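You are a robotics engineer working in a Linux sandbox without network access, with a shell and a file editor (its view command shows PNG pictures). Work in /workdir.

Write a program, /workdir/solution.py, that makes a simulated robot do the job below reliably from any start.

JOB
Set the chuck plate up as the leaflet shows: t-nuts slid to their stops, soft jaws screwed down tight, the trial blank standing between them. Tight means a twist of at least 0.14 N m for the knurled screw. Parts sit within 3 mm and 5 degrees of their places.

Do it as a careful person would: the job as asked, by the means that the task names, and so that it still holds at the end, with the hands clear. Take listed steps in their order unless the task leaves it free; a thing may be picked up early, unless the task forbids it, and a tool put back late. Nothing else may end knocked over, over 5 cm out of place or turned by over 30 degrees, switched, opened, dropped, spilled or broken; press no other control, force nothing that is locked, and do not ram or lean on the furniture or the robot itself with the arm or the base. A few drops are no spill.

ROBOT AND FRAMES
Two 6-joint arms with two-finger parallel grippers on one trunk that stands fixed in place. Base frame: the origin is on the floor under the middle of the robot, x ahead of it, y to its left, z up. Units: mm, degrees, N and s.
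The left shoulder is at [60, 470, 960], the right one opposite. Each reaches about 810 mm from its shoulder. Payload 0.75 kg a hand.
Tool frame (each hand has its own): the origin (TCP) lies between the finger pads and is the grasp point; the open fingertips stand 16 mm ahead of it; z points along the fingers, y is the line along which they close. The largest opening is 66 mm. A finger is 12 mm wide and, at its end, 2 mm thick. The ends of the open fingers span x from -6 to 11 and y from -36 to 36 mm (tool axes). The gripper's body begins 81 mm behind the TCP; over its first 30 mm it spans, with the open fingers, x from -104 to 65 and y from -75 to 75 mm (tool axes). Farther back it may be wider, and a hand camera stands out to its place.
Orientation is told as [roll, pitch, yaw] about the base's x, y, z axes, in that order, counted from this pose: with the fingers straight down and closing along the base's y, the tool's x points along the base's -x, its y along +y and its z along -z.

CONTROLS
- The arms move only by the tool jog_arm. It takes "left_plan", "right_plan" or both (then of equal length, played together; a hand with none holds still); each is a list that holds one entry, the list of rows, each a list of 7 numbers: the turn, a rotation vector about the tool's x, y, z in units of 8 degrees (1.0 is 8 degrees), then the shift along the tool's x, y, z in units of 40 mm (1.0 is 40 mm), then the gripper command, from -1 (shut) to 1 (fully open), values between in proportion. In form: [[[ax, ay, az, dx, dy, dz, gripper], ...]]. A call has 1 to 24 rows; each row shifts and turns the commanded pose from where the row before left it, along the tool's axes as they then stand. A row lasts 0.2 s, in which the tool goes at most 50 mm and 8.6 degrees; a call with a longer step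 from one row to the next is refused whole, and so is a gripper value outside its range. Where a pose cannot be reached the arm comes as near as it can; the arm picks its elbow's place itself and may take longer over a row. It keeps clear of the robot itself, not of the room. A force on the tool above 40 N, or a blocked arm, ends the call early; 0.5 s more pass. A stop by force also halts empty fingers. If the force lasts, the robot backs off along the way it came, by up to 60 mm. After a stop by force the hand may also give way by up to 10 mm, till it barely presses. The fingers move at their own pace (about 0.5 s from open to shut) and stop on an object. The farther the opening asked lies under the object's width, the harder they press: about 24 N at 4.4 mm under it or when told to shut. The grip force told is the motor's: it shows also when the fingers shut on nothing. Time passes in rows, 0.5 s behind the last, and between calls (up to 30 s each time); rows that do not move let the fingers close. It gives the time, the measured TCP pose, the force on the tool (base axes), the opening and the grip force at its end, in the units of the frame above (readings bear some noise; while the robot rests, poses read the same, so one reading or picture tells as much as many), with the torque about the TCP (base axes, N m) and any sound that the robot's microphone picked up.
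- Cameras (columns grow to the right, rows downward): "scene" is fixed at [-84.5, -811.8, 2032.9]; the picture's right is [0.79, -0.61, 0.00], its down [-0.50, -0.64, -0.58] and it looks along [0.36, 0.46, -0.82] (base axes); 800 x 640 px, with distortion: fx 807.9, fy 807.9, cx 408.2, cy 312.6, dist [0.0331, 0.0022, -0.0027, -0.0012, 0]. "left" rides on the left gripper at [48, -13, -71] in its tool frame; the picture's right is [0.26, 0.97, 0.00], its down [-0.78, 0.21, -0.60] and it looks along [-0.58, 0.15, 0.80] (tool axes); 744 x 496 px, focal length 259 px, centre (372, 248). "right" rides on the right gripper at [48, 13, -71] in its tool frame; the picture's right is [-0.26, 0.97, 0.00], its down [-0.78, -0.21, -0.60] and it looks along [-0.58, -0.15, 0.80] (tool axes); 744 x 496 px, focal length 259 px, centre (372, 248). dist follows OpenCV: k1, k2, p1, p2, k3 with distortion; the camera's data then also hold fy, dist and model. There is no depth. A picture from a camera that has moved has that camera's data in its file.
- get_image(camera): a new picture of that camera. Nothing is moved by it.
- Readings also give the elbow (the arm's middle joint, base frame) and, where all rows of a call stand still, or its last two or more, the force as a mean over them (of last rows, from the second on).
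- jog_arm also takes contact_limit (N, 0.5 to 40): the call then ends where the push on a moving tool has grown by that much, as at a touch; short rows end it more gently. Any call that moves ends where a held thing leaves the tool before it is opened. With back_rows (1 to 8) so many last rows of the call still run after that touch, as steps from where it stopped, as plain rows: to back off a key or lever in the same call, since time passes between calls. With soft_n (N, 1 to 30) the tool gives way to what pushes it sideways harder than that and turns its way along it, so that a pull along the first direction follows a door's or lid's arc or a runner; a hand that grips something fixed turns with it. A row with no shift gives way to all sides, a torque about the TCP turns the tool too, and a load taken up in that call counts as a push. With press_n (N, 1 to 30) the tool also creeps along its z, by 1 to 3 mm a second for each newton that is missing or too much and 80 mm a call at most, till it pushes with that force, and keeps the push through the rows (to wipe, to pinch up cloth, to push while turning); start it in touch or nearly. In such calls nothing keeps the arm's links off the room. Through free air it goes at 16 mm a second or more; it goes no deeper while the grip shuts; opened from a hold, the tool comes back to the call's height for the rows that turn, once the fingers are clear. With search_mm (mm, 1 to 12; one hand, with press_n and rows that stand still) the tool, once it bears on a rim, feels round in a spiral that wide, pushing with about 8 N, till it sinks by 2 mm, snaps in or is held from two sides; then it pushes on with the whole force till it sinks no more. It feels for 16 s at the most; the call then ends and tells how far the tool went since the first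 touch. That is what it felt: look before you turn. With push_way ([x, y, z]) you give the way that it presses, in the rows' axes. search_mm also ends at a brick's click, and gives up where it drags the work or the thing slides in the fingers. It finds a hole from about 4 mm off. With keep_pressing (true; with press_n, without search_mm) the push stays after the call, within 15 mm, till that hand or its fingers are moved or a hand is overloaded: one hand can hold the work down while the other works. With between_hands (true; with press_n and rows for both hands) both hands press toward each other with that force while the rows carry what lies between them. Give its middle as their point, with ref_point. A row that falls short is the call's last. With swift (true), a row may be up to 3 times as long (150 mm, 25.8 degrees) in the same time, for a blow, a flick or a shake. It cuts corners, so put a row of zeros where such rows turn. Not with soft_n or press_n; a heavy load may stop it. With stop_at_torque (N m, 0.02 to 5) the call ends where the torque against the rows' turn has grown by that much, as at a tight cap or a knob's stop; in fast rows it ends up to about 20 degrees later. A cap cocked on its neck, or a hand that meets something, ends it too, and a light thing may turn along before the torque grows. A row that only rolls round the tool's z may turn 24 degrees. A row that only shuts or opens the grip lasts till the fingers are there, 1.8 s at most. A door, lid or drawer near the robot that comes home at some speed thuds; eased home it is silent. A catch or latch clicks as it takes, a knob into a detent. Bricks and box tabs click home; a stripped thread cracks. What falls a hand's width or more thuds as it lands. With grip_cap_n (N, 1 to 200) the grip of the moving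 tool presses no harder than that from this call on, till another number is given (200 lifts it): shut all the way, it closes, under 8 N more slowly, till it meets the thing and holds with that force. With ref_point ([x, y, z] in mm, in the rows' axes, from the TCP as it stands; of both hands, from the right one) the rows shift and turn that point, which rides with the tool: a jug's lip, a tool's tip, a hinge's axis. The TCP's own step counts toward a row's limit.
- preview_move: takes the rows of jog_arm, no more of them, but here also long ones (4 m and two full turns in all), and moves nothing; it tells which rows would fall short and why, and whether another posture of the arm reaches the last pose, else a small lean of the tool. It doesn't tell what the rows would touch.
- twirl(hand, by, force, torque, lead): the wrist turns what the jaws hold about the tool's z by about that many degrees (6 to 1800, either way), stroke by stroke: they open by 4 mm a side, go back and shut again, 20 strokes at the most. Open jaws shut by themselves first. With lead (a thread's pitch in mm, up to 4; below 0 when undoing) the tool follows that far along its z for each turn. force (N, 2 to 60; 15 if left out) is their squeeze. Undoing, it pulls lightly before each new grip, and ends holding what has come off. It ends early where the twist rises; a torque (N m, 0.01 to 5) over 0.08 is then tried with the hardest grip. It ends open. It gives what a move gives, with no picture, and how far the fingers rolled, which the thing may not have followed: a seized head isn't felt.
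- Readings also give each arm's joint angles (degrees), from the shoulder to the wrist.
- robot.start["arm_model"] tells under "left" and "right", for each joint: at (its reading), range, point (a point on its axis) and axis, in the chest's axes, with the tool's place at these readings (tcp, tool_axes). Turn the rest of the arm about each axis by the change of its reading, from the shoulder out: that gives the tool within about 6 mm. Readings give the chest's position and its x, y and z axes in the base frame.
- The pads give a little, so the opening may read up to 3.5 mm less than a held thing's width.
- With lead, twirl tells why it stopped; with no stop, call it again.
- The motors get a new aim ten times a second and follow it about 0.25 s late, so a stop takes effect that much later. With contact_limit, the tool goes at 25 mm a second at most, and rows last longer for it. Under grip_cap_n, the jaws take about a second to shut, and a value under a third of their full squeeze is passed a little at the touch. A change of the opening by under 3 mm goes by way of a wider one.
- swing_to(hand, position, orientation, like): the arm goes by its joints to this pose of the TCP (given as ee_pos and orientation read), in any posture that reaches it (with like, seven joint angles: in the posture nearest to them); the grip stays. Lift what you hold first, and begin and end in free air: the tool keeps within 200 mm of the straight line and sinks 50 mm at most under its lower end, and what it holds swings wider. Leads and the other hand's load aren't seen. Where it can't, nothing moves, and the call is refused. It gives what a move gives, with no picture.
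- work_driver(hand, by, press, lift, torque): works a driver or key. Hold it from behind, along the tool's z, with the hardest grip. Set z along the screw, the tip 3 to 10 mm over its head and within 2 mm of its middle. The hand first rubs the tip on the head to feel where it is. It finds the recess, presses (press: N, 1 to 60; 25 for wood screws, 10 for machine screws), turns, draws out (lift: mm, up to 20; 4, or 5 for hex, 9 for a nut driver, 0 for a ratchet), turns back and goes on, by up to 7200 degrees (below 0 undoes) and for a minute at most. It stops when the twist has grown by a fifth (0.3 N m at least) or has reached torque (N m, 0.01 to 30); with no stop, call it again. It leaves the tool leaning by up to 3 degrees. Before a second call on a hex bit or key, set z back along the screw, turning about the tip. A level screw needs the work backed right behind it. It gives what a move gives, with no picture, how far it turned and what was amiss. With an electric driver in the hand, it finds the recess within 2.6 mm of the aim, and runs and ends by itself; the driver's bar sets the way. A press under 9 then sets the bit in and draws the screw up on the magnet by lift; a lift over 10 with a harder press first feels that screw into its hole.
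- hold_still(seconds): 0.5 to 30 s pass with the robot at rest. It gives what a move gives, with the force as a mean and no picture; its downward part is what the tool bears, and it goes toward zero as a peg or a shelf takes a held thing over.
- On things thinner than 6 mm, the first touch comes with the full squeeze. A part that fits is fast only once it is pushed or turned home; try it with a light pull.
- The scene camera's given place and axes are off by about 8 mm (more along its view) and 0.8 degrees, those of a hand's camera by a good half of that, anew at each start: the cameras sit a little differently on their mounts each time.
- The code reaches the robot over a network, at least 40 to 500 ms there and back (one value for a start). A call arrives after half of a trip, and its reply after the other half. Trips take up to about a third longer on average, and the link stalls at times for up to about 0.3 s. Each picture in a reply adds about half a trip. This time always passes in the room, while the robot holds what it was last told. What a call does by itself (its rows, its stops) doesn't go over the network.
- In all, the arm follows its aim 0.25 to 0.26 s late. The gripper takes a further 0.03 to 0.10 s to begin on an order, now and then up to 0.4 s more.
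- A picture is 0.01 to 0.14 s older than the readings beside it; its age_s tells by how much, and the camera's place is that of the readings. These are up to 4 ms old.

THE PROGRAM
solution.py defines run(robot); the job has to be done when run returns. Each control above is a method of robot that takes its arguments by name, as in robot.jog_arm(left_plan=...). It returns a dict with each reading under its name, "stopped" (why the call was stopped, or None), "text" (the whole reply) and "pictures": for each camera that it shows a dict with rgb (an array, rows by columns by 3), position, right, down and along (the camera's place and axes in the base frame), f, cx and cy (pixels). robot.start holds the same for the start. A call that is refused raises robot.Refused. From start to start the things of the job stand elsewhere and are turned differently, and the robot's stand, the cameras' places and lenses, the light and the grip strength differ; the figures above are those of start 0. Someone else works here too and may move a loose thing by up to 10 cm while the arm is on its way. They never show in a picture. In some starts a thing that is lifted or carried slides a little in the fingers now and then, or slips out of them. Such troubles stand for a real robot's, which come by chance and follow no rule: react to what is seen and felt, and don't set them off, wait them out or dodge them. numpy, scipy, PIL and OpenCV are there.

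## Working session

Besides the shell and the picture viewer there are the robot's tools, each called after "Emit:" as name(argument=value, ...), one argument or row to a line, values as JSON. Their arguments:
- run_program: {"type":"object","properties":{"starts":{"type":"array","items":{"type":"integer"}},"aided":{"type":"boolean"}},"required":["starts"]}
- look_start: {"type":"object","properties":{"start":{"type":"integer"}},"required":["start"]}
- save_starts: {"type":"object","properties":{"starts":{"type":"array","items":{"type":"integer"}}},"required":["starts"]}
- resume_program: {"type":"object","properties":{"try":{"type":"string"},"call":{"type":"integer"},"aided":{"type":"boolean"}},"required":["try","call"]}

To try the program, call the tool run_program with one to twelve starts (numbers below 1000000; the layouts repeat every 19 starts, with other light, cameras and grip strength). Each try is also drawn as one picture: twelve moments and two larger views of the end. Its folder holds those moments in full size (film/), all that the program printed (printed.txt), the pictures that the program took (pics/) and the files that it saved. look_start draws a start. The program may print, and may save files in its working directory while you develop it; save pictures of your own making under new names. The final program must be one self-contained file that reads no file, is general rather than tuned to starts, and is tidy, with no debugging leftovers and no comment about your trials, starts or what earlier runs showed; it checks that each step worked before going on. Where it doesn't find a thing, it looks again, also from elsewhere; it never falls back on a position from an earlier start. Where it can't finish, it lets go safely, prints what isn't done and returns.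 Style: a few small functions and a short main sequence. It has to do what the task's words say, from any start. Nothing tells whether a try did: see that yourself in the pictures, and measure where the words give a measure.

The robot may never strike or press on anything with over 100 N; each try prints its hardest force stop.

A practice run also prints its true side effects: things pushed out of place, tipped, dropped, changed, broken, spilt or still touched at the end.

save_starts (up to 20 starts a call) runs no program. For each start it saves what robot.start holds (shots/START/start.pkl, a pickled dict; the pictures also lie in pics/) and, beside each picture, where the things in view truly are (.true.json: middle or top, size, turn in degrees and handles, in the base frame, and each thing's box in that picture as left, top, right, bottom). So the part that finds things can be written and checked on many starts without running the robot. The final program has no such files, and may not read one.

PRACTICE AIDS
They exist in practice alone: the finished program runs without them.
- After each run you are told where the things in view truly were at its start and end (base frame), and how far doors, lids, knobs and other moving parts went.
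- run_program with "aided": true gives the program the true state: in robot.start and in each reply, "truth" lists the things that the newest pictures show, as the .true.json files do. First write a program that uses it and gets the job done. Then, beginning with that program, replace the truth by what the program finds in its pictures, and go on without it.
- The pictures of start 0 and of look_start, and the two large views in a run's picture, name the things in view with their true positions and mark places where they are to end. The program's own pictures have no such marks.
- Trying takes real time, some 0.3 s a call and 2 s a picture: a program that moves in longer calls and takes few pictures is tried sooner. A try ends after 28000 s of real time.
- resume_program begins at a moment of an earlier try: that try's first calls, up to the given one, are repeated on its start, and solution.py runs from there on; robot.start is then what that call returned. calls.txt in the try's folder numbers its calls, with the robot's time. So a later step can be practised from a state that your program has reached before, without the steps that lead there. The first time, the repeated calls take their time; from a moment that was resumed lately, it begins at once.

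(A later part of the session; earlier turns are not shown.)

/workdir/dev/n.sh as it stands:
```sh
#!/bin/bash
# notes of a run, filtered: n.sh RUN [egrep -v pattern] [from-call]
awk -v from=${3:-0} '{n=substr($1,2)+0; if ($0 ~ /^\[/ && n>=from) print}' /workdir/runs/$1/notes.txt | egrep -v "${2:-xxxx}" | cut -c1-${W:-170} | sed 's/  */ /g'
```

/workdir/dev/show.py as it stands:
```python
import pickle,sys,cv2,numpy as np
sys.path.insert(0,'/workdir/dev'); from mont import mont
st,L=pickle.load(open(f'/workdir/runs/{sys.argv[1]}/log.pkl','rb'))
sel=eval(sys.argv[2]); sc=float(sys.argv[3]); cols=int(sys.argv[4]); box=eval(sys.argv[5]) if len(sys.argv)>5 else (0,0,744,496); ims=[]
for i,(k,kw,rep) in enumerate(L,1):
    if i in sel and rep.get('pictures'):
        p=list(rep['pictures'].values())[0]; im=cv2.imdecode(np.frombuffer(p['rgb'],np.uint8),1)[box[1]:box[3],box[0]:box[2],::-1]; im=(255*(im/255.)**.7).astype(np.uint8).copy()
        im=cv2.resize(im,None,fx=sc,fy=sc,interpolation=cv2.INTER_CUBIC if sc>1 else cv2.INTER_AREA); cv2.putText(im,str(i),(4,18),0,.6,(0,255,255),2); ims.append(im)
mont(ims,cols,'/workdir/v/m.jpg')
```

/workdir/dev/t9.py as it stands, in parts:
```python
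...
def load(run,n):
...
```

```bash
cd /workdir/dev; for s in 6 13; do echo "#### $s"; W=230 ./n.sh 025_start$s 'track|hold|feed|pull |nudge|\] (block|screw|t-nut|soft jaw|blank|plate) |INSPECT|lined|PLAN|rail|found' | sed 's/array//g'; done
```

```text
#### 6
[99 172s] ===== t-nut {'armed': 'plate', 'r': 120.24955503252656}
[106 183s] at grip [ 0.01 -0.33 -1.19 0.17 -0.33 -0.08]
[107 184s] gap 17.6 18
[110 188s] LETGO t-nut [353.01 223.16 793.69] r 127
[112 191s] TROUBLE let go
[112 191s] DROPPED t-nut [354.22 221.8 794.54]
[125 208s] at grip [-0.58 0.39 0.71 0.02 -0.22 0.25]
[126 209s] gap 17.6 18
[148 241s] FIT t-nut 0
[152 246s] DONE t-nut
[152 246s] ===== soft jaw {'armed': 'tilt', 'r': 112.1819412482678}
[163 262s] at grip [ 0.27 -0.48 0.25 0.08 -0.05 0. ]
[164 263s] gap 34.7 35
[168 267s] spot [347.36 -75.24 740. ] [0. 0. 1.] [0. 0. 1.] 0
[170 271s] down [ 0.89 1.79 -0.04]
[192 308s] at grip [-0.62 -0.03 0.3 -0.21 -0.12 0.13]
[193 309s] gap 34.7 35
[197 313s] spot [347.37 -75.18 740. ] [0. 0. 1.] [0. 0. 1.] 0
[199 317s] down [-0.08 0.37 -0.35]
[215 342s] at grip [ 0.3 0.23 0.06 0.08 -0. -0.01]
[216 344s] gap 34.7 35
[220 350s] LETGO soft jaw [367.3 -71.72 786.17] r 174
[224 356s] TROUBLE let go
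[224 356s] DROPPED soft jaw [343.46 -74.37 811.74]
[243 387s] at grip [ 0.4 -0.27 0.33 0.14 0.11 0.12]
[244 388s] gap 34.7 35
[248 392s] spot [347.33 -75.49 740. ] [0. 0. 1.] [0. 0. 1.] 0
[250 396s] down [-0.98 0.73 -0.24]
[266 420s] at grip [-2.88 -2.32 -5.27 0.69 -0.45 -0.08]
[267 422s] gap 34.7 35
[287 455s] FIT soft jaw 0
[291 459s] DONE soft jaw
[291 459s] ===== screw {'armed': 'plate', 'r': 105.86661484199027}
[303 481s] at grip [-0.91 -0.1 0.28 0.03 0.16 0.12]
[304 482s] gap 17.3 19
[307 488s] LETGO screw [393.24 182.02 831.14] r 100
[309 492s] TROUBLE let go
[309 492s] DROPPED screw [393.49 181.39 831.23]
[314 496s] HUNT 0.85 [394.04 181.41 781.9 ] [-0.01 -0. 1. ]
[318 508s] EXAMINE screw [('0.88', ([393., 182., 785.]), ([-0. , -0.1, 1. ])), ('0.57', ([394., 181., 785.]), ([-0. , -0.1, -1. ]))] [([415.0, 204.0, 786.0], 0)]
[322 519s] EXAMINE screw [('0.87', ([393., 182., 785.]), ([-0., -0., 1.]))] [([415.0, 204.0, 786.0], 0)]
[329 533s] at grip [ 0.24 0.52 0.04 -0.12 0.15 -0.16]
[330 534s] gap 17.1 19
[336 545s] jaw [-0.42 -0.65 0.06 0.01 -0.04 -0.25] 0.8565962889516818
[345 558s] FIT screw 0
[349 562s] DONE screw
[349 562s] ===== blank {'armed': 'plate', 'r': 132.85003102485595}
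[362 586s] at grip [-2.7 0.27 -4.39 0.04 -0.75 -0.01]
[363 587s] gap 49.3 50
[367 594s] spot [304. -64. 740.] [0. 0. 1.] [0. 0. 1.] 0
[369 598s] down [-2.02 -1.22 -0.66]
[385 632s] at grip [ 0.47 0.36 0.04 -0.13 0.01 0.34]
[386 633s] gap 49.3 50
[389 638s] LETGO blank [328.46 -25.4 779.29] r 117
[391 641s] TROUBLE let go
[391 641s] DROPPED blank [326.81 -27.75 787.38]
[399 657s] HUNT 0.82 [316.04 -79.58 763.79] [-1. 0. 0.01]
[403 671s] EXAMINE blank [('0.63', ([316., -79., 764.]), ([-1., -0., 0.]))] [([355.0, -61.0, 765.0], 90)]
[406 680s] HUNT 0.68 [315.85 -78.77 764.31] [-1. 0. -0.]
[411 692s] EXAMINE blank [('0.63', ([316., -79., 764.]), ([-1., -0., 0.]))] [([355.0, -61.0, 765.0], 90)]
[447 776s] HUNT 0.79 [348.66 -64.34 763.98] [-1. 0. 0.03]
[451 793s] EXAMINE blank [] [([355.0, -61.0, 765.0], 90)]
[451 793s] HUNT 0.72 [348.04 -65.16 764.39] [-1. 0. -0.01]
[455 830s] EXAMINE blank [('0.71', ([348., -66., 765.]), ([-1., -0., 0.]))] [([355.0, -61.0, 765.0], 90)]
[462 848s] EXAMINE blank [] [([355.0, -61.0, 765.0], 90)]
[466 860s] HUNT 0.74 [347.66 -65.48 764.74] [-1. 0.01 0.02]
[470 871s] EXAMINE blank [('0.72', ([347., -66., 765.]), ([-1., -0., 0.]))] [([355.0, -61.0, 765.0], 90)]
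[477 889s] EXAMINE blank [] [([355.0, -61.0, 765.0], 90)]
[481 900s] HUNT 0.73 [347.96 -65.45 764.69] [-1. 0.01 0.02]
[485 911s] EXAMINE blank [('0.71', ([347., -66., 765.]), ([-1., -0., -0.]))] [([355.0, -61.0, 765.0], 90)]
[492 929s] EXAMINE blank [('0.64', ([316., -78., 764.]), ([-1., 0., -0.]))] [([355.0, -61.0, 765.0], 90)]
[496 941s] HUNT 0.80 [347.7 -65.55 764.59] [-1. -0. 0.02]
[500 952s] EXAMINE blank [('0.71', ([347., -66., 765.]), ([-1., -0., 0.]))] [([355.0, -61.0, 765.0], 90)]
[507 970s] EXAMINE blank [('0.64', ([316., -78., 764.]), ([-1., -0., -0.]))] [([355.0, -61.0, 765.0], 90)]
[511 982s] HUNT 0.76 [347.78 -65.51 764.62] [-1. -0. 0.02]
[515 993s] EXAMINE blank [('0.72', ([348., -66., 765.]), ([-1., 0., 0.]))] [([355.0, -61.0, 765.0], 90)]
[522 1012s] EXAMINE blank [] [([355.0, -61.0, 765.0], 90)]
[526 1023s] HUNT 0.76 [347.74 -65.51 764.63] [-1. -0. 0.02]
[530 1034s] EXAMINE blank [('0.70', ([348., -66., 765.]), ([-1., 0., 0.]))] [([355.0, -61.0, 765.0], 90)]
[537 1052s] EXAMINE blank [('0.66', ([316., -79., 764.]), ([-1., -0., -0.]))] [([355.0, -61.0, 765.0], 90)]
[537 1052s] FAILED blank it takes too long
#### 13
[78 148s] ===== t-nut {'armed': 'plate', 'r': 96.59112028201694}
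[86 161s] at grip [-0.7 -0.13 0.43 -0.11 -0.18 0.05]
[87 162s] gap 17.6 18
[90 170s] LETGO t-nut [405.56 214.15 795.34] r 98
[92 173s] TROUBLE let go
[92 173s] DROPPED t-nut [406.92 212.9 796.15]
[98 183s] HUNT 0.83 [482.27 89.11 779.94] [-0.06 0.92 -0.38]
[102 198s] EXAMINE t-nut [] []
[102 198s] HUNT 0.70 [420.69 197.7 782.64] [ 0.04 0.94 -0.33]
[106 210s] EXAMINE t-nut [] []
[110 228s] HUNT 0.69 [371.37 80.61 775.72] [-0.06 -0.62 0.78]
[114 244s] EXAMINE t-nut [] []
[114 244s] HUNT 0.69 [406.9 217.46 796.03] [ 0.05 0.99 -0.14]
[118 255s] EXAMINE t-nut [] []
[128 282s] at grip [ 0.35 -0.42 0.07 0.06 0.03 -0.2 ]
[129 283s] gap 17.6 18
[151 322s] FIT t-nut 0
[155 327s] DONE t-nut
[155 327s] ===== soft jaw {'armed': 'tilt', 'r': 97.31806434799051}
[170 353s] at grip [ 0.33 0.17 0.81 -0.14 0.05 -0.2 ]
[171 354s] gap 34.7 35
[175 358s] spot [311.39 -51.07 740. ] [0. 0. 1.] [0. 0. 1.] 0
[177 362s] down [ 1.18 0.74 -0.74]
[195 392s] at grip [ 0.77 -0.08 -0.24 -0.23 0.14 0.08]
[196 394s] gap 34.7 35
[200 401s] LETGO soft jaw [307.83 -72.15 791.6 ] r 225
[204 408s] TROUBLE let go
[204 408s] DROPPED soft jaw [310.82 -47.93 809.5 ]
[222 437s] at grip [-0.08 0.38 0.82 -0.06 0. 0.01]
[223 439s] gap 34.7 35
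[241 471s] FIT soft jaw 0
[245 475s] DONE soft jaw
[245 475s] ===== screw {'armed': 'tilt', 'r': 121.21111228641189}
[254 494s] at grip [ 0.08 0.67 -0.67 0. 0.19 -0.02]
[255 495s] gap 17.1 19
[259 503s] LETGO screw [321.19 363.44 823.66] r 268
[263 510s] TROUBLE let go
[263 510s] DROPPED screw [352.83 351.92 834.71]
[268 518s] HUNT 0.84 [421.27 318.98 760.28] [-0.02 0. -1. ]
[272 530s] EXAMINE screw [('0.81', ([423., 319., 759.]), ([ 0., 0., -1.]))] [([419.0, 322.0, 760.0], 180), ([467.0, 311.0, 765.0], 0)]
[272 530s] TROUBLE the screw lies where the fingers cannot get at it
[278 552s] HUNT 0.79 [421.89 319.47 760.31] [-0.01 0. -1. ]
[282 563s] EXAMINE screw [('0.79', ([423., 319., 759.]), ([ 0., 0., -1.]))] [([419.0, 322.0, 760.0], 180), ([467.0, 311.0, 765.0], 0)]
[282 563s] TROUBLE the screw lies where the fingers cannot get at it
[288 584s] HUNT 0.78 [421.98 319.25 760.25] [-0.01 -0. -1. ]
[292 595s] EXAMINE screw [('0.81', ([423., 319., 759.]), ([ 0., 0., -1.]))] [([419.0, 322.0, 760.0], 180), ([467.0, 311.0, 765.0], 0)]
[292 595s] TROUBLE the screw lies where the fingers cannot get at it
[298 617s] HUNT 0.80 [421.65 319.4 760.3 ] [-0.01 0. -1. ]
[302 628s] EXAMINE screw [('0.81', ([423., 319., 759.]), ([ 0., 0., -1.]))] [([419.0, 322.0, 760.0], 180), ([467.0, 311.0, 765.0], 0)]
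[302 628s] TROUBLE the screw lies where the fingers cannot get at it
[308 649s] HUNT 0.77 [421.82 319.31 760.32] [-0.01 0. -1. ]
[312 661s] EXAMINE screw [('0.81', ([423., 319., 758.]), ([ 0., 0., -1.]))] [([419.0, 322.0, 760.0], 180), ([467.0, 311.0, 765.0], 0)]
[312 661s] TROUBLE the screw lies where the fingers cannot get at it
[318 682s] HUNT 0.77 [422.36 319.41 760.26] [ 0. 0. -1.]
[322 693s] EXAMINE screw [('0.80', ([423., 319., 759.]), ([ 0., 0., -1.]))] [([419.0, 322.0, 760.0], 180), ([467.0, 311.0, 765.0], 0)]
[322 693s] TROUBLE the screw lies where the fingers cannot get at it
[328 714s] HUNT 0.77 [421.84 319.25 760.4 ] [-0.01 0. -1. ]
[332 727s] EXAMINE screw [('0.81', ([423., 319., 758.]), ([ 0., 0., -1.]))] [([419.0, 322.0, 760.0], 180), ([467.0, 311.0, 765.0], 0)]
[332 727s] TROUBLE the screw lies where the fingers cannot get at it
[338 749s] HUNT 0.75 [421.78 319.43 760.31] [-0.01 0. -1. ]
[342 760s] EXAMINE screw [('0.81', ([423., 319., 758.]), ([ 0., 0., -1.]))] [([419.0, 322.0, 760.0], 180), ([467.0, 311.0, 765.0], 0)]
[342 760s] TROUBLE the screw lies where the fingers cannot get at it
[348 782s] HUNT 0.76 [421.7 319.54 760.32] [-0.01 0. -1. ]
[352 794s] EXAMINE screw [('0.81', ([423., 319., 759.]), ([ 0., 0., -1.]))] [([419.0, 322.0, 760.0], 180), ([467.0, 311.0, 765.0], 0)]
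[352 794s] TROUBLE the screw lies where the fingers cannot get at it
[358 816s] HUNT 0.76 [422.08 319.45 760.29] [-0. 0. -1.]
[362 828s] EXAMINE screw [('0.81', ([423., 319., 759.]), ([ 0., 0., -1.]))] [([419.0, 322.0, 760.0], 180), ([467.0, 311.0, 765.0], 0)]
[362 828s] TROUBLE the screw lies where the fingers cannot get at it
[368 849s] HUNT 0.77 [421.61 319.29 760.48] [-0.01 -0. -1. ]
[372 860s] EXAMINE screw [('0.79', ([423., 319., 759.]), ([ 0., 0., -1.]))] [([419.0, 322.0, 760.0], 180), ([467.0, 311.0, 765.0], 0)]
[372 860s] TROUBLE the screw lies where the fingers cannot get at it
[372 860s] FAILED screw the screw lies where the fingers cannot get at it
[374 875s] ===== blank {'armed': 'plate', 'r': 116.5934410330327}
[389 905s] at grip [-0.13 -0.06 0.18 -0.19 -0.02 0.2 ]
[390 906s] gap 49.3 50
[394 914s] spot [292. -16. 740.] [0. 0. 1.] [0. 0. 1.] 0
[396 918s] down [-0.32 1.19 -0.68]
[412 949s] at grip [-0.52 -0.52 0.73 -0.03 -0.05 0.05]
[413 950s] gap 49.3 50
[416 956s] LETGO blank [367.36 43.98 793.39] r 96
[418 959s] TROUBLE let go
[418 959s] DROPPED blank [368.92 40.82 800.25]
[429 982s] at grip [-0.02 -0.41 -1.12 0.13 -0.29 0.36]
[430 984s] gap 49.3 50
[434 991s] spot [292. -16. 740.] [0. 0. 1.] [0. 0. 1.] 0
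[436 995s] down [-0.56 1.34 -0.28]
[449 1022s] at grip [ 0.03 0.26 -0.76 0.08 0.27 -0.1 ]
[450 1024s] gap 49.3 50
[468 1052s] FIT blank 0
[472 1056s] DONE blank
```

```bash
cd /workdir; mv src_v25/z_drop.txt src_v25/z_drop.py; cd dev; (python3 replay.py src_v25 025_start13 98 268; python3 replay.py src_v25 025_start6 399 ) & (python3 replay.py src_v25 025_start12 109 198 230 255 358 ; python3 replay.py src_v25 025_start11 221 ) & 
python3 - <<'E'
import pickle
st,L=pickle.load(open('/workdir/runs/025_start11/log.pkl','rb'))
for k,v in L[472][2].items():
    if 'reach' in k or k.startswith('left_j') or k.startswith('left_ee') or k.startswith('left_or'): print(k,v)
E
python3 show.py 025_start13 '(98,100,102,104,106,108,110,116,118,120)' .5 4; cp ../v/m.jpg ../v/m1.jpg;  python3 show.py 025_start6 '(399,401,403,449,451,455)' .66 3; cp ../v/m.jpg ../v/m2.jpg; wait
```

```text
left_ee_pos [236.4, 16.2, 769.8]
left_orientation [4.0, -10.3, -64.5]
left_joint angles [70.8, 36.9, 0.0, 94.5, -8.0, 39.2, 12.5]
left hand out of reach, approached as far as the arm can row 2 (row 2: the arm would meet the robot's body; short by 6.0 mm and 0.0 degrees)
```

View /workdir/v/m1.jpg

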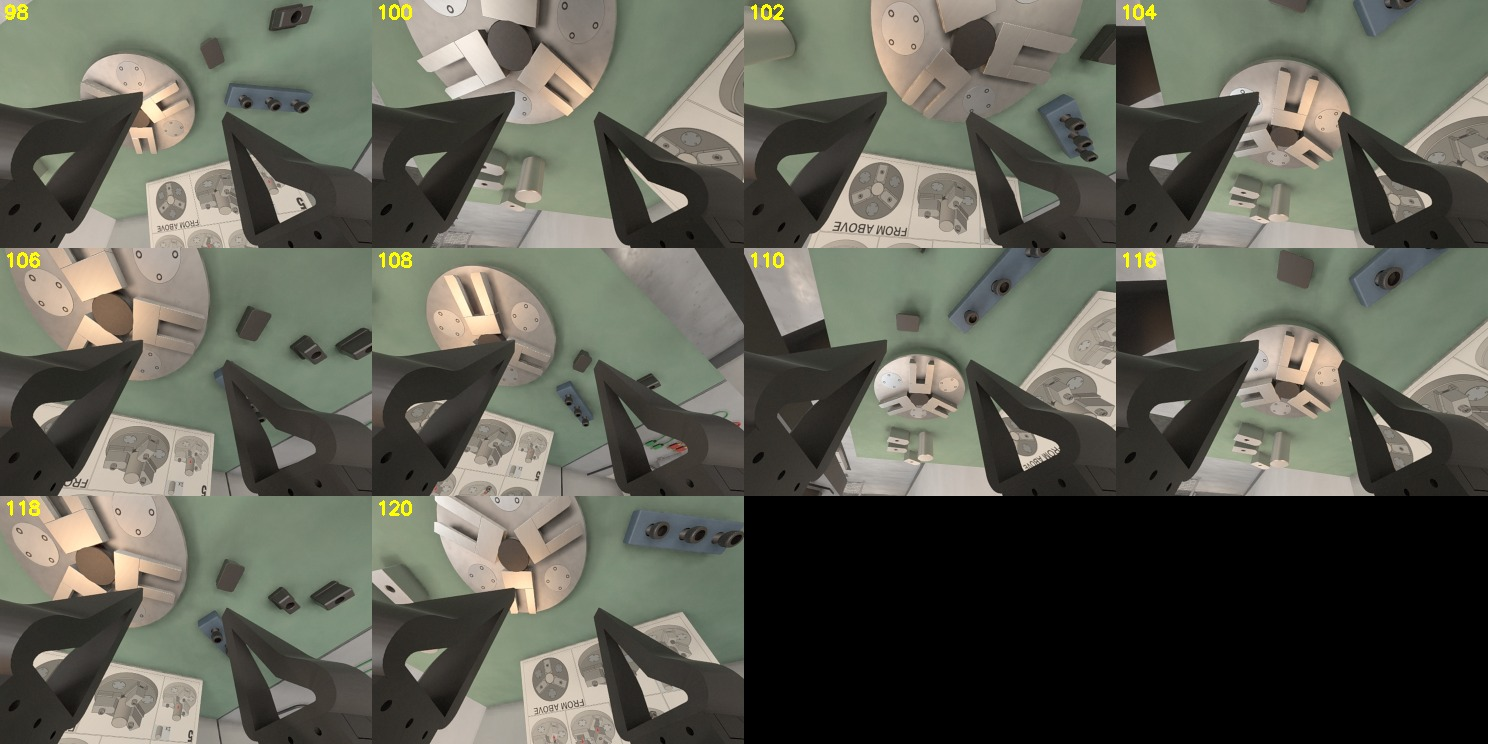

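View /workdir/v/m2.jpg

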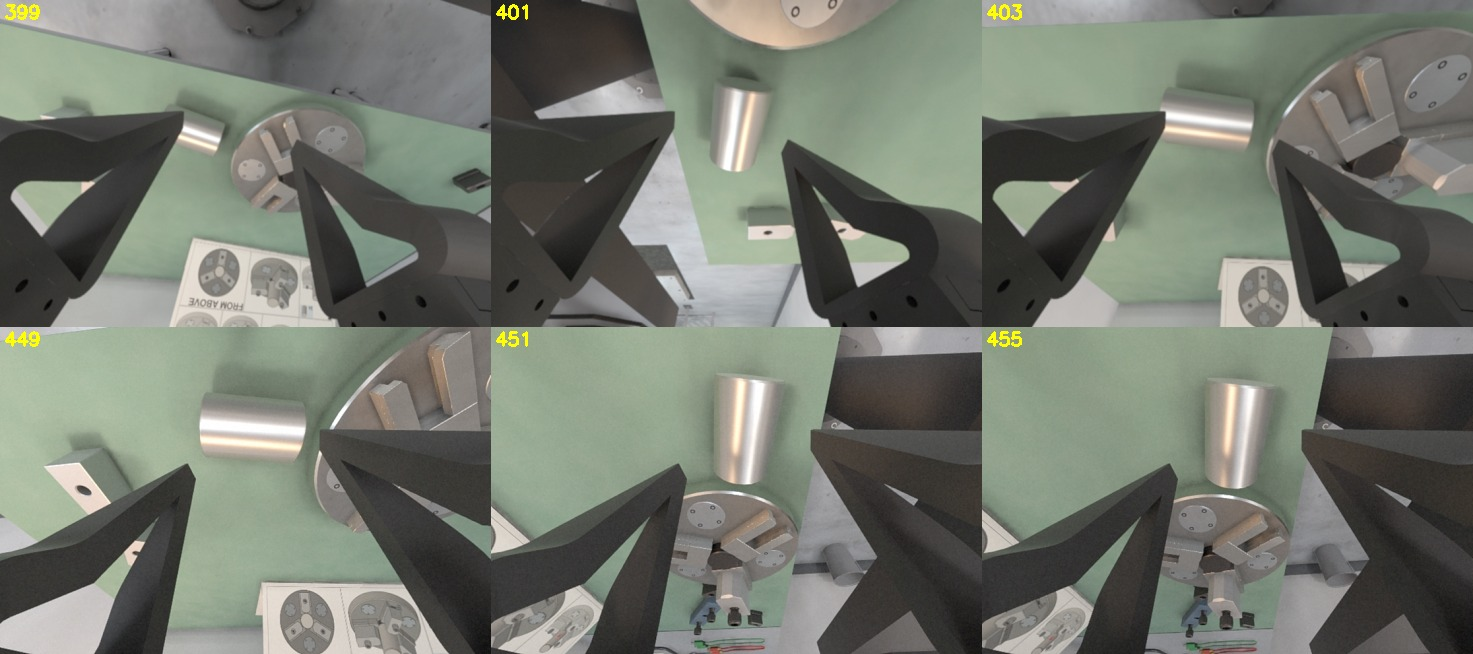

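```bash
cd /workdir/dev; W=150 ./n.sh 025_start6 'hold|feed|pull |nudge|\] (block|screw|t-nut|soft jaw|blank) |lined|PLAN|rail|gap|HUNT|EXAM' 95 | head -90; python3 - <<'E'
import pickle,numpy as np
np.set_printoptions(suppress=True,precision=1,linewidth=200)
d=pickle.load(open('/workdir/v/025_start6_399.pkl','rb'))
for k,v in d['models'].items(): print(k,v[0])
E
```

```text
[99 172s] plate [ 0.51 -0.87 -0.2 ] tries 1 from [-40. 0. 0.] [385.88 100.59] 98.1 [([396.0, 104.0], 98.0)]
[99 172s] ===== t-nut {'armed': 'plate', 'r': 120.24955503252656}
[101 176s] found t-nut [348.36 264.01 740. ] 169.3 off 0.6 0.2
[103 178s] track 0.84 0.84 0.4
[103 178s] found t-nut [348.52 263.98 740. ] 169.3 off 0.2 -0.0
[106 183s] at grip [ 0.01 -0.33 -1.19 0.17 -0.33 -0.08]
[108 184s] track 0.89 0.89 0.3
[110 188s] LETGO t-nut [353.01 223.16 793.69] r 127
[112 191s] TROUBLE let go
[112 191s] DROPPED t-nut [354.22 221.8 794.54]
[120 201s] found t-nut [353.37 223.68 740. ] 145.7 off 0.4 1.9
[122 204s] track 0.85 0.85 0.8
[122 204s] found t-nut [353.34 223.54 740. ] 145.3 off 0.1 -0.4
[125 208s] at grip [-0.58 0.39 0.71 0.02 -0.22 0.25]
[127 209s] track 0.86 0.86 2.2
[130 215s] plate [ 0.94 -0.3 0.09] tries 1 from [ 0. -80. 24.] [386.04 101.57] 98.2 [([396.0, 104.0], 98.0)]
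[148 241s] FIT t-nut 0
[152 246s] INSPECT t-nut [-0.07 0.09 -0.28 -0.07 0.02 0.04] 0.89
[152 246s] DONE t-nut
[152 246s] ===== soft jaw {'armed': 'tilt', 'r': 112.1819412482678}
[153 246s] INSPECT t-nut [-0.15 -0.05 -0.33 0. 0.02 -0.62] 0.79
[157 254s] found soft jaw [ 364.11 -141.61 740. ] -169.4 off 1.4 -0.1
[159 256s] track 0.86 0.86 0.3
[159 256s] found soft jaw [ 364.12 -141.7 740. ] -169.5 off 0.1 -0.1
[163 262s] at grip [ 0.27 -0.48 0.25 0.08 -0.05 0. ]
[165 263s] track 0.78 0.78 3.7
[168 267s] spot [347.36 -75.24 740. ] [0. 0. 1.] [0. 0. 1.] 0
[170 271s] down [ 0.89 1.79 -0.04]
[178 286s] found soft jaw [ 328.87 -125.99 740. ] 171.5 off 54.0 0.9
[183 297s] track 0.88 0.09 0.6
[183 297s] found soft jaw [ 329.94 -139.74 740. ] 170.0 off 13.8 -1.5
[186 300s] track 0.83 0.83 0.4
[186 300s] found soft jaw [ 329.99 -139.67 740. ] 169.9 off 0.1 -0.0
[192 308s] at grip [-0.62 -0.03 0.3 -0.21 -0.12 0.13]
[194 309s] track 0.68 0.68 0.9
[197 313s] spot [347.37 -75.18 740. ] [0. 0. 1.] [0. 0. 1.] 0
[199 317s] down [-0.08 0.37 -0.35]
[206 331s] track 0.93 0.00 0.0
[206 331s] found soft jaw [343.5 -73.93 740. ] 170.5 off 4.1 0.5
[208 333s] track 0.84 0.85 0.8
[208 333s] found soft jaw [343.28 -74.05 740. ] 170.4 off 0.2 -0.1
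[215 342s] at grip [ 0.3 0.23 0.06 0.08 -0. -0.01]
[217 344s] track 0.76 0.73 7.1
[220 350s] LETGO soft jaw [367.3 -71.72 786.17] r 174
[224 356s] TROUBLE let go
[224 356s] DROPPED soft jaw [343.46 -74.37 811.74]
[229 363s] INSPECT t-nut [ 0. 0. -0. -0. 0. 0.] 0.00
[231 366s] INSPECT t-nut [-0.91 0.22 -1.32 0.13 -0.03 -0.5 ] 0.95
[238 380s] found soft jaw [389.28 -63.99 740. ] -166.2 off 5.0 -0.0
[240 382s] track 0.88 0.88 1.9
[240 382s] found soft jaw [389.19 -63.79 740. ] -166.2 off 0.2 -0.0
[243 387s] at grip [ 0.4 -0.27 0.33 0.14 0.11 0.12]
[245 388s] track 0.77 0.76 1.0
[248 392s] spot [347.33 -75.49 740. ] [0. 0. 1.] [0. 0. 1.] 0
[250 396s] down [-0.98 0.73 -0.24]
[257 409s] found soft jaw [341.58 -74.71 740. ] 173.7 off 5.8 -0.1
[259 411s] track 0.86 0.87 0.7
[259 411s] found soft jaw [341.41 -74.83 740. ] 173.7 off 0.2 0.0
[266 420s] at grip [-2.88 -2.32 -5.27 0.69 -0.45 -0.08]
[268 422s] track 0.73 0.69 27.0
[275 438s] plate [-13.56 20.73 -3.37] tries 2 from [ 0. -40. 38.] [367.44 85.2 ] 94.8 [([396.0, 104.0], 98.0)]
[287 455s] FIT soft jaw 0
[291 459s] INSPECT soft jaw [ 0.03 -0.8 0.19 0.12 0.04 -0.58] 0.81
[291 459s] DONE soft jaw
[291 459s] ===== screw {'armed': 'plate', 'r': 105.86661484199027}
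[292 459s] INSPECT soft jaw [-0.01 -0.83 0.21 0.12 0.05 -0.55] 0.82
[295 468s] found screw [466.49 343.75 744.5 ] -2.3 off 21.6 -2.2
[298 474s] track 0.93 0.93 0.3
[298 474s] found screw [466.59 343.71 744.5 ] -1.8 off 0.1 0.5
[303 481s] at grip [-0.91 -0.1 0.28 0.03 0.16 0.12]
[305 482s] track 0.93 0.92 2.0
[307 488s] LETGO screw [393.24 182.02 831.14] r 100
[309 492s] TROUBLE let go
[309 492s] DROPPED screw [393.49 181.39 831.23]
[311 493s] INSPECT soft jaw [-0.6 -0.17 0.85 -0.07 -0.27 -0.24] 0.91
[329 533s] at grip [ 0.24 0.52 0.04 -0.12 0.15 -0.16]
[334 542s] plate [-0.56 0.24 -0.05] tries 1 from [ 0. -40. 8.] [367.26 84.62] 94.7 [([396.0, 104.0], 98.0)]
[336 545s] jaw [-0.42 -0.65 0.06 0.01 -0.04 -0.25] 0.8565962889516818
[345 558s] FIT screw 0
[349 562s] INSPECT screw [-0.37 -0.89 -1.53 -0.09 0.16 0.02] 0.95
[349 562s] DONE screw
[349 562s] ===== blank {'armed': 'plate', 'r': 132.85003102485595}
[353 575s] found blank [ 487.01 -153.62 740. ] 0.9 off 0.9 0.6
[355 577s] track 0.81 0.81 0.2
[355 577s] found blank [ 486.98 -153.58 740. ] 1.7 off 0.1 0.8
[362 586s] at grip [-2.7 0.27 -4.39 0.04 -0.75 -0.01]
[364 587s] track 0.82 0.82 0.2
[367 594s] spot [304. -64. 740.] [0. 0. 1.] [0. 0. 1.] 0
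[369 598s] down [-2.02 -1.22 -0.66]
[377 617s] found blank [270.56 -75.42 740. ] 2.5 off 35.3 -0.2
left [ -3.1   0.3   0.1  -1.7   2.    1.2   3.3   2.1   3.6   0.3  -0.   -0.   -0.3   0.3   0.1   3.1   2.7  -2.8   0.1  -0.    0.2  -0.    0.    0.   -0.   -0.    0.  270.5 -75.    2.4]
right [   2.7    0.3    0.2   -7.6   -0.6    1.7   -7.5   -1.1   -0.6   -0.5   -0.5    0.     0.2    0.1    0.3   -4.4    1.8   11.7   -0.7    0.4    0.2   -0.    -0.     0.    -0.    -0.     0.   487.
 -153.6  362.7]
```

```bash
cd /workdir; ls; wc -l src/*.py; cat dev/mk.sh; cat src/a_geometry.py src/b_shapes.py
```

```text
__pycache__
dev
pics
runs
shots
solution.py
src
src_v23
src_v24
src_v25
start0
v
  132 src/a_geometry.py
  163 src/b_shapes.py
  184 src/c_vision.py
  267 src/d_arm.py
   89 src/e_find.py
  190 src/f_bench.py
  307 src/g_handling.py
  155 src/g_search.py
  176 src/h_plate.py
  338 src/i_fitting.py
 2001 total
#!/bin/bash
cd /workdir; cat src/*.py "$@" dev/dbg.py > solution.py; python3 -m py_compile solution.py
"""Set up the chuck plate: t-nuts, soft jaws, knurled screws and the trial blank.

The left hand does the fitting, the right hand passes it what lies out of its reach. Each arm
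calibrates itself from what its camera sees. Poses are 4 x 4 matrices; units are mm and degrees.
"""
import contextlib
import itertools
from collections import namedtuple

import cv2
import numpy as np
from scipy.ndimage import maximum_filter1d
from scipy.spatial import ConvexHull
from scipy.spatial.transform import Rotation

TABLE = 740.0       # heights of the mat, the plate's face and its rails
FACE = 766.0
RAIL = 782.0
PLATE_RADIUS = 106.0
SEAT = 66.0         # distance of a nut at its stop from the plate's middle
MOUTH = 118.0       # the same for a nut just in front of its slot
THREAD = 7.0        # how far a screw is turned in
TIGHT = 0.14        # N m
WRIST_FRICTION = 0.03
REACH = 594.0       # the farthest and the nearest that the wrist comes to its shoulder
NEAREST = 238.0
DEPTH = 160.0       # how far the free mat runs on behind the plate's middle
PATIENCE = 2700.0   # seconds after which nothing more is searched for or tried again


class Trouble(Exception):
    """A step did not work."""


class Stopped(Trouble):
    """A move was cut short, or the hand lost what it held."""


class OutOfTime(Exception):
    """The job has taken too long."""


# ---------------------------------------------------------------- geometry

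def shift(x=0.0, y=0.0, z=0.0):
    pose = np.eye(4)
    pose[:3, 3] = x, y, z
    return pose


def turn(x=0.0, y=0.0, z=0.0):
    pose = np.eye(4)
    pose[:3, :3] = cv2.Rodrigues(np.radians([x, y, z], dtype=float))[0]
    return pose


def twist(six):
    return shift(*six[:3]) @ turn(*six[3:])


def untwist(pose):
    return np.r_[pose[:3, 3], Rotation.from_matrix(pose[:3, :3]).as_rotvec(degrees=True)]


def flat(x, y, z, yaw):
    return shift(x, y, z) @ turn(z=yaw)


def inverse(pose):
    return np.linalg.inv(pose)


def apply(pose, points):
    return np.asarray(points, float) @ pose[:3, :3].T + pose[:3, 3]


def bearing(vector):
    return np.degrees(np.arctan2(vector[1], vector[0]))


def yaw_of(pose):
    return bearing(pose[:2, 0])


def wrap(angle, period=360):
    return (angle + period / 2) % period - period / 2


def apart(a, b):
    """Horizontal distance between two poses."""
    return np.linalg.norm(a[:2, 3] - b[:2, 3])


def unit(vectors):
    return vectors / np.maximum(np.linalg.norm(vectors, axis=-1, keepdims=True), 1e-9)


LEVEL = np.array([1.0, 1.0, 0.0])
DOWN = turn(y=180)              # fingers straight down, the camera looking along +x
TIPS = shift(3.2, 0, 15.5)      # the middle between the fingertips in the tool frame
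UPPER_ARM, ELBOW_OFFSET, FOREARM, HAND = 300.0, 59.5, 300.0, 199.7
SOFTNESS = np.array([0.7, 0.21, 0.2, 0.7, 0.34, 0])     # degrees per N m


def forward(q):
    """Tool pose relative to the shoulder at the joint angles q."""
    return (turn(z=q[0]) @ turn(y=q[1]) @ shift(ELBOW_OFFSET, 0, UPPER_ARM) @ turn(y=q[2])
            @ shift(z=FOREARM) @ turn(z=q[3]) @ turn(y=q[4]) @ turn(z=q[5]) @ shift(z=HAND))


def give(q, force):
    """How far the soft joints give way when the fingertips exert a force."""
    travels = [(forward(q + step) @ TIPS - forward(q) @ TIPS)[:3, 3] for step in np.eye(6)]
    return SOFTNESS * np.degrees(np.dot(travels, force)) / 1000


def wrist_of(tool):
    return tool[:3, 3] - HAND * tool[:3, 2]


def joints(tool):
    """Joint angles for a tool pose relative to the shoulder; stretched where it is too far."""
    wrist, upper = wrist_of(tool), np.hypot(UPPER_ARM, ELBOW_OFFSET)
    bend = np.arccos(np.clip((wrist @ wrist - upper ** 2 - FOREARM ** 2) / (2 * upper * FOREARM), -1, 1))
    offset = np.arctan2(ELBOW_OFFSET, UPPER_ARM)
    lift = (np.arctan2(np.hypot(*wrist[:2]), wrist[2]) - offset
            - np.arctan2(FOREARM * np.sin(bend), upper + FOREARM * np.cos(bend)))
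    q = [bearing(wrist), np.degrees(lift), np.degrees(bend + offset)]
    rest = (inverse(turn(z=q[0]) @ turn(y=q[1] + q[2])) @ tool)[:3, :3]
    return np.r_[q, Rotation.from_matrix(rest).as_euler("ZYZ", degrees=True)]


# ---------------------------------------------------------------- shapes of the parts

def circle(radius, count=36):
    angles = np.linspace(0, 2 * np.pi, count, endpoint=False)
    return radius * np.c_[np.cos(angles), np.sin(angles)]


def oblong(length, width, corner):
    x, y = length / 2, width / 2
    return np.array([(a * u, b * v) for a in (-1, 1) for b in (-1, 1)
                     for u, v in ((x - corner, y), (x, y - corner))])


def layer(outline, z):
    return np.c_[outline, np.full(len(outline), float(z))]


def solid(*layers):
    """A convex body through the given (outline, height) layers."""
    return ConvexHull(np.vstack([layer(*each) for each in layers]))


def along_edge(a, b, first, second):
    """Rows of point, direction and the normals of the two faces that meet at an edge."""
    count = max(1, round(np.linalg.norm(b - a) / 1.5))
    direction = unit(b - a) * (1 if (b - a) @ np.cross(first, second) >= 0 else -1)
    return [np.r_[a + (b - a) * (i + 0.5) / count, direction, first, second] for i in range(count)]


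class Shape:
    """Convex bodies, seen by their outline, and closed lines drawn on their top."""

    def __init__(self, solids, lines=(), dark=False):
        self.solids, self.dark = solids, dark
        self.corners = np.vstack([body.points for body in solids])
        rows = []
        for body in solids:
            normals = body.equations[:, :3]
            for i, others in enumerate(body.neighbors):
                for k, j in enumerate(others):
                    if i < j and normals[i] @ normals[j] < 0.9999:
                        rows += along_edge(*body.points[np.delete(body.simplices[i], k)], normals[i], normals[j])
        for line in lines:
            for a, b in zip(line, np.roll(line, 1, axis=0)):
                rows += along_edge(a, b, (0, 0, 1), (0, 0, -1))
        self.edges = np.array(rows).reshape(-1, 4, 3)

    def hides(self, points, eye):
        """Which points lie behind or inside the bodies as seen from the eye."""
        hidden = np.zeros(len(points), bool)
        for body in self.solids:
            normals = body.equations[:, :3]
            height = points @ normals.T + body.equations[:, 3] + 0.3
            rate = (eye - points) @ normals.T
            meet = -height / np.where(rate == 0, 1e-9, rate)
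            hidden |= np.where(rate < 0, meet, 0).max(1).clip(0) < np.where(rate >= 0, meet, 1).min(1)
        return hidden

    def outline(self, eye, above=-np.inf, up=None):
        """Points and directions (anticlockwise) of the outline, and of the rim of a side turned up."""
        points, directions, first, second = self.edges.transpose(1, 0, 2)
        facing = np.sign(((eye - points) * first).sum(1))
        shows = facing * ((eye - points) * second).sum(1) < 0
        if up is not None and up[2] < 0.9:
            shows |= (np.maximum(first @ up, second @ up) > 0.95) & ((first * second).sum(1) < 0.8)
        shows &= points[:, 2] > above
        shows[shows] = ~self.hides(points[shows], eye)
        return points[shows], (directions * facing[:, None])[shows]


HAND_BODY = np.array([*itertools.product((30, 52, 74), (-35, 0, 35), (-55, -80)),
                      *itertools.product(np.linspace(-104, 65, 7), np.linspace(-75, 75, 7), (-81,))])


def finger_shape(gap):
    """Both fingers in the tool frame: a wedge and a round root each."""
    bodies = []
    for side in (-1, 1):
        wedge = [(-1.7, 0, 15.5), (8.1, 0, 15.5), (8.1, 2.4, 15.5), (-1.7, 2.4, 15.5),
                 (-22.9, 5.9, -44.5), (20.6, 5.9, -44.5), (20.6, 27.7, -44.5), (-22.9, 27.7, -44.5)]
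        root = [(x, y, z) for y in (5, 25)
                for x, z in ((-23, -44), (20, -38), (26.5, -43), (29.5, -50), (27, -62), (-21, -62))]
        bodies += [ConvexHull((np.array(part) + (0, gap / 2, 0)) * (1, side, 1)) for part in (wedge, root)]
    return Shape(bodies, dark=True)


def above_ground(tool):
    """How high the hand stands at a pose of the tool, with a margin for its body."""
    return min(apply(tool, [(-1.7, 0, 15.5), (8.1, 0, 15.5)])[:, 2].min(), apply(tool, HAND_BODY)[:, 2].min() - 6)


def nut_shape():
    flange, neck = oblong(35.5, 25.2, 2.2), oblong(35.5, 18, 1.4)
    return Shape([solid((flange, 0), (flange, 10.4)), solid((neck, 1), (neck, 27), (oblong(33.5, 16, 0), 28))],
                 [layer(circle(6.15), 28), layer(circle(6.15), 0)])


def jaw_shape():
    side = np.array([(29.5, 17.15), (-31.2, 17.15), (-38.9, 8.4), (-38.1, 4.2)])
    outline = np.vstack([side, side[::-1] * (1, -1)])
    pocket = np.array([(-18.5, -9.5), (18.5, -9.5), (18.5, 9.5), (-18.5, 9.5)])
    return Shape([solid((outline, 0), (outline, 33))],
                 [layer(outline, 34), layer(circle(6.6), 34), layer(pocket, 0)])


def screw_shape():
    return Shape([solid((circle(5), 0), (circle(6), 1), (circle(6), 31)),
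                  solid((circle(9.35), 29), (circle(9.35), 39.7), (circle(8), 41))], [layer(circle(5.7), 41)])


def blank_shape():
    return Shape([solid((circle(25, 48), 0), (circle(25, 48), 74))], [layer(circle(24.1, 48), 75)])


def plate_shape():
    boxes = [(24, 48, -23, 23), (24, 99, 9.5, 23), (24, 99, -23, -9.5)]
    rails = [apply(turn(z=angle), list(itertools.product(box[:2], box[2:], (0, RAIL - FACE))))
             for angle in (0, 120, 240) for box in boxes]
    return Shape([solid((circle(PLATE_RADIUS), TABLE - FACE), (circle(PLATE_RADIUS), 0)),
                  solid((circle(22, 12), 0), (circle(22, 12), RAIL - FACE)), *map(ConvexHull, rails)])


# A way for a part to lie, the number of regrips that then stand it up, and how it is pinched:
# along y, across that width, with the fingertips that deep beyond a point of the part.
Rest = namedtuple("Rest", "pose steps width depth point")


class Kind:
    """A sort of part. Its shape stands on z = 0 with its hole on the z axis."""

    def __init__(self, name, shape, radius, count=3, period=0, hole=0, weight=0, rests=(), base=TABLE, hidden=-1):
        self.name, self.shape, self.radius, self.count, self.period = name, shape, radius, count, period
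        self.hole, self.weight, self.base, self.hidden = hole, weight, base, hidden
        self.height = shape.corners[:, 2].max()
        self.middle = (shape.corners.min(0) + shape.corners.max(0)) / 2
        self.rests = [Rest(self.laid(rotation), steps, *pinch) for rotation, steps, pinch in rests]
        self.spun_rests = [rest._replace(pose=rest.pose @ turn(z=spin))
                           for rest in self.rests for spin in range(0, 360, period or 15)]

    def laid(self, pose):
        """The pose moved so that the part lies on the plane z = 0, its middle over the origin."""
        return shift(*-apply(pose, self.middle)[:2], -apply(pose, self.shape.corners)[:, 2].min()) @ pose


NECK, ENDS = (18, 4.5, (0, 0, 23.5)), (35.5, 4, (0, 0, 15))
SIDES, FACES = (35, 9, (-3, 0, 25)), (34, 6, (-3, 0, 17))
HEAD = 19, 4.5, (0, 0, 36.5)
NUT = Kind("t-nut", nut_shape(), radius=22, period=180, hole=6, weight=1.3,
           rests=[(turn(), 0, NECK), (turn(y=90), 1, NECK), (turn(y=102) @ turn(z=90), 1, ENDS),
                  (turn(y=180) @ turn(z=90), 2, ENDS)])
JAW = Kind("soft jaw", jaw_shape(), radius=41, period=360, hole=6.5, weight=1.9,
           rests=[(turn(), 0, SIDES), (turn(y=90), 1, SIDES), (turn(y=180), 2, SIDES),
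                  (turn(x=90), 2, FACES), (turn(x=-90), 2, FACES)])
SCREW = Kind("screw", screw_shape(), radius=22, hole=5.8, weight=0.4, base=744.5, hidden=27,
             rests=[(turn(), 0, HEAD), (turn(y=83), 0, HEAD), (turn(y=180), 1, HEAD)])
BLANK = Kind("blank", blank_shape(), radius=25, count=1, weight=4.0,
             rests=[(turn(), 0, (50, 11, (0, 0, 64))), (turn(y=90), 1, (50, 8, (0, 0, 39)))])
PLATE = Kind("plate", plate_shape(), PLATE_RADIUS)
BLOCK = Kind("block", Shape([solid((circle(32), 0), (circle(32), 24))]), 32)
RINGS = np.array([apply(turn(z=cover) @ shift(72) @ turn(z=ring), (17, 0, 0.4))
                  for cover in (60, 180, 300) for ring in (45, 135, 225, 315)])
```

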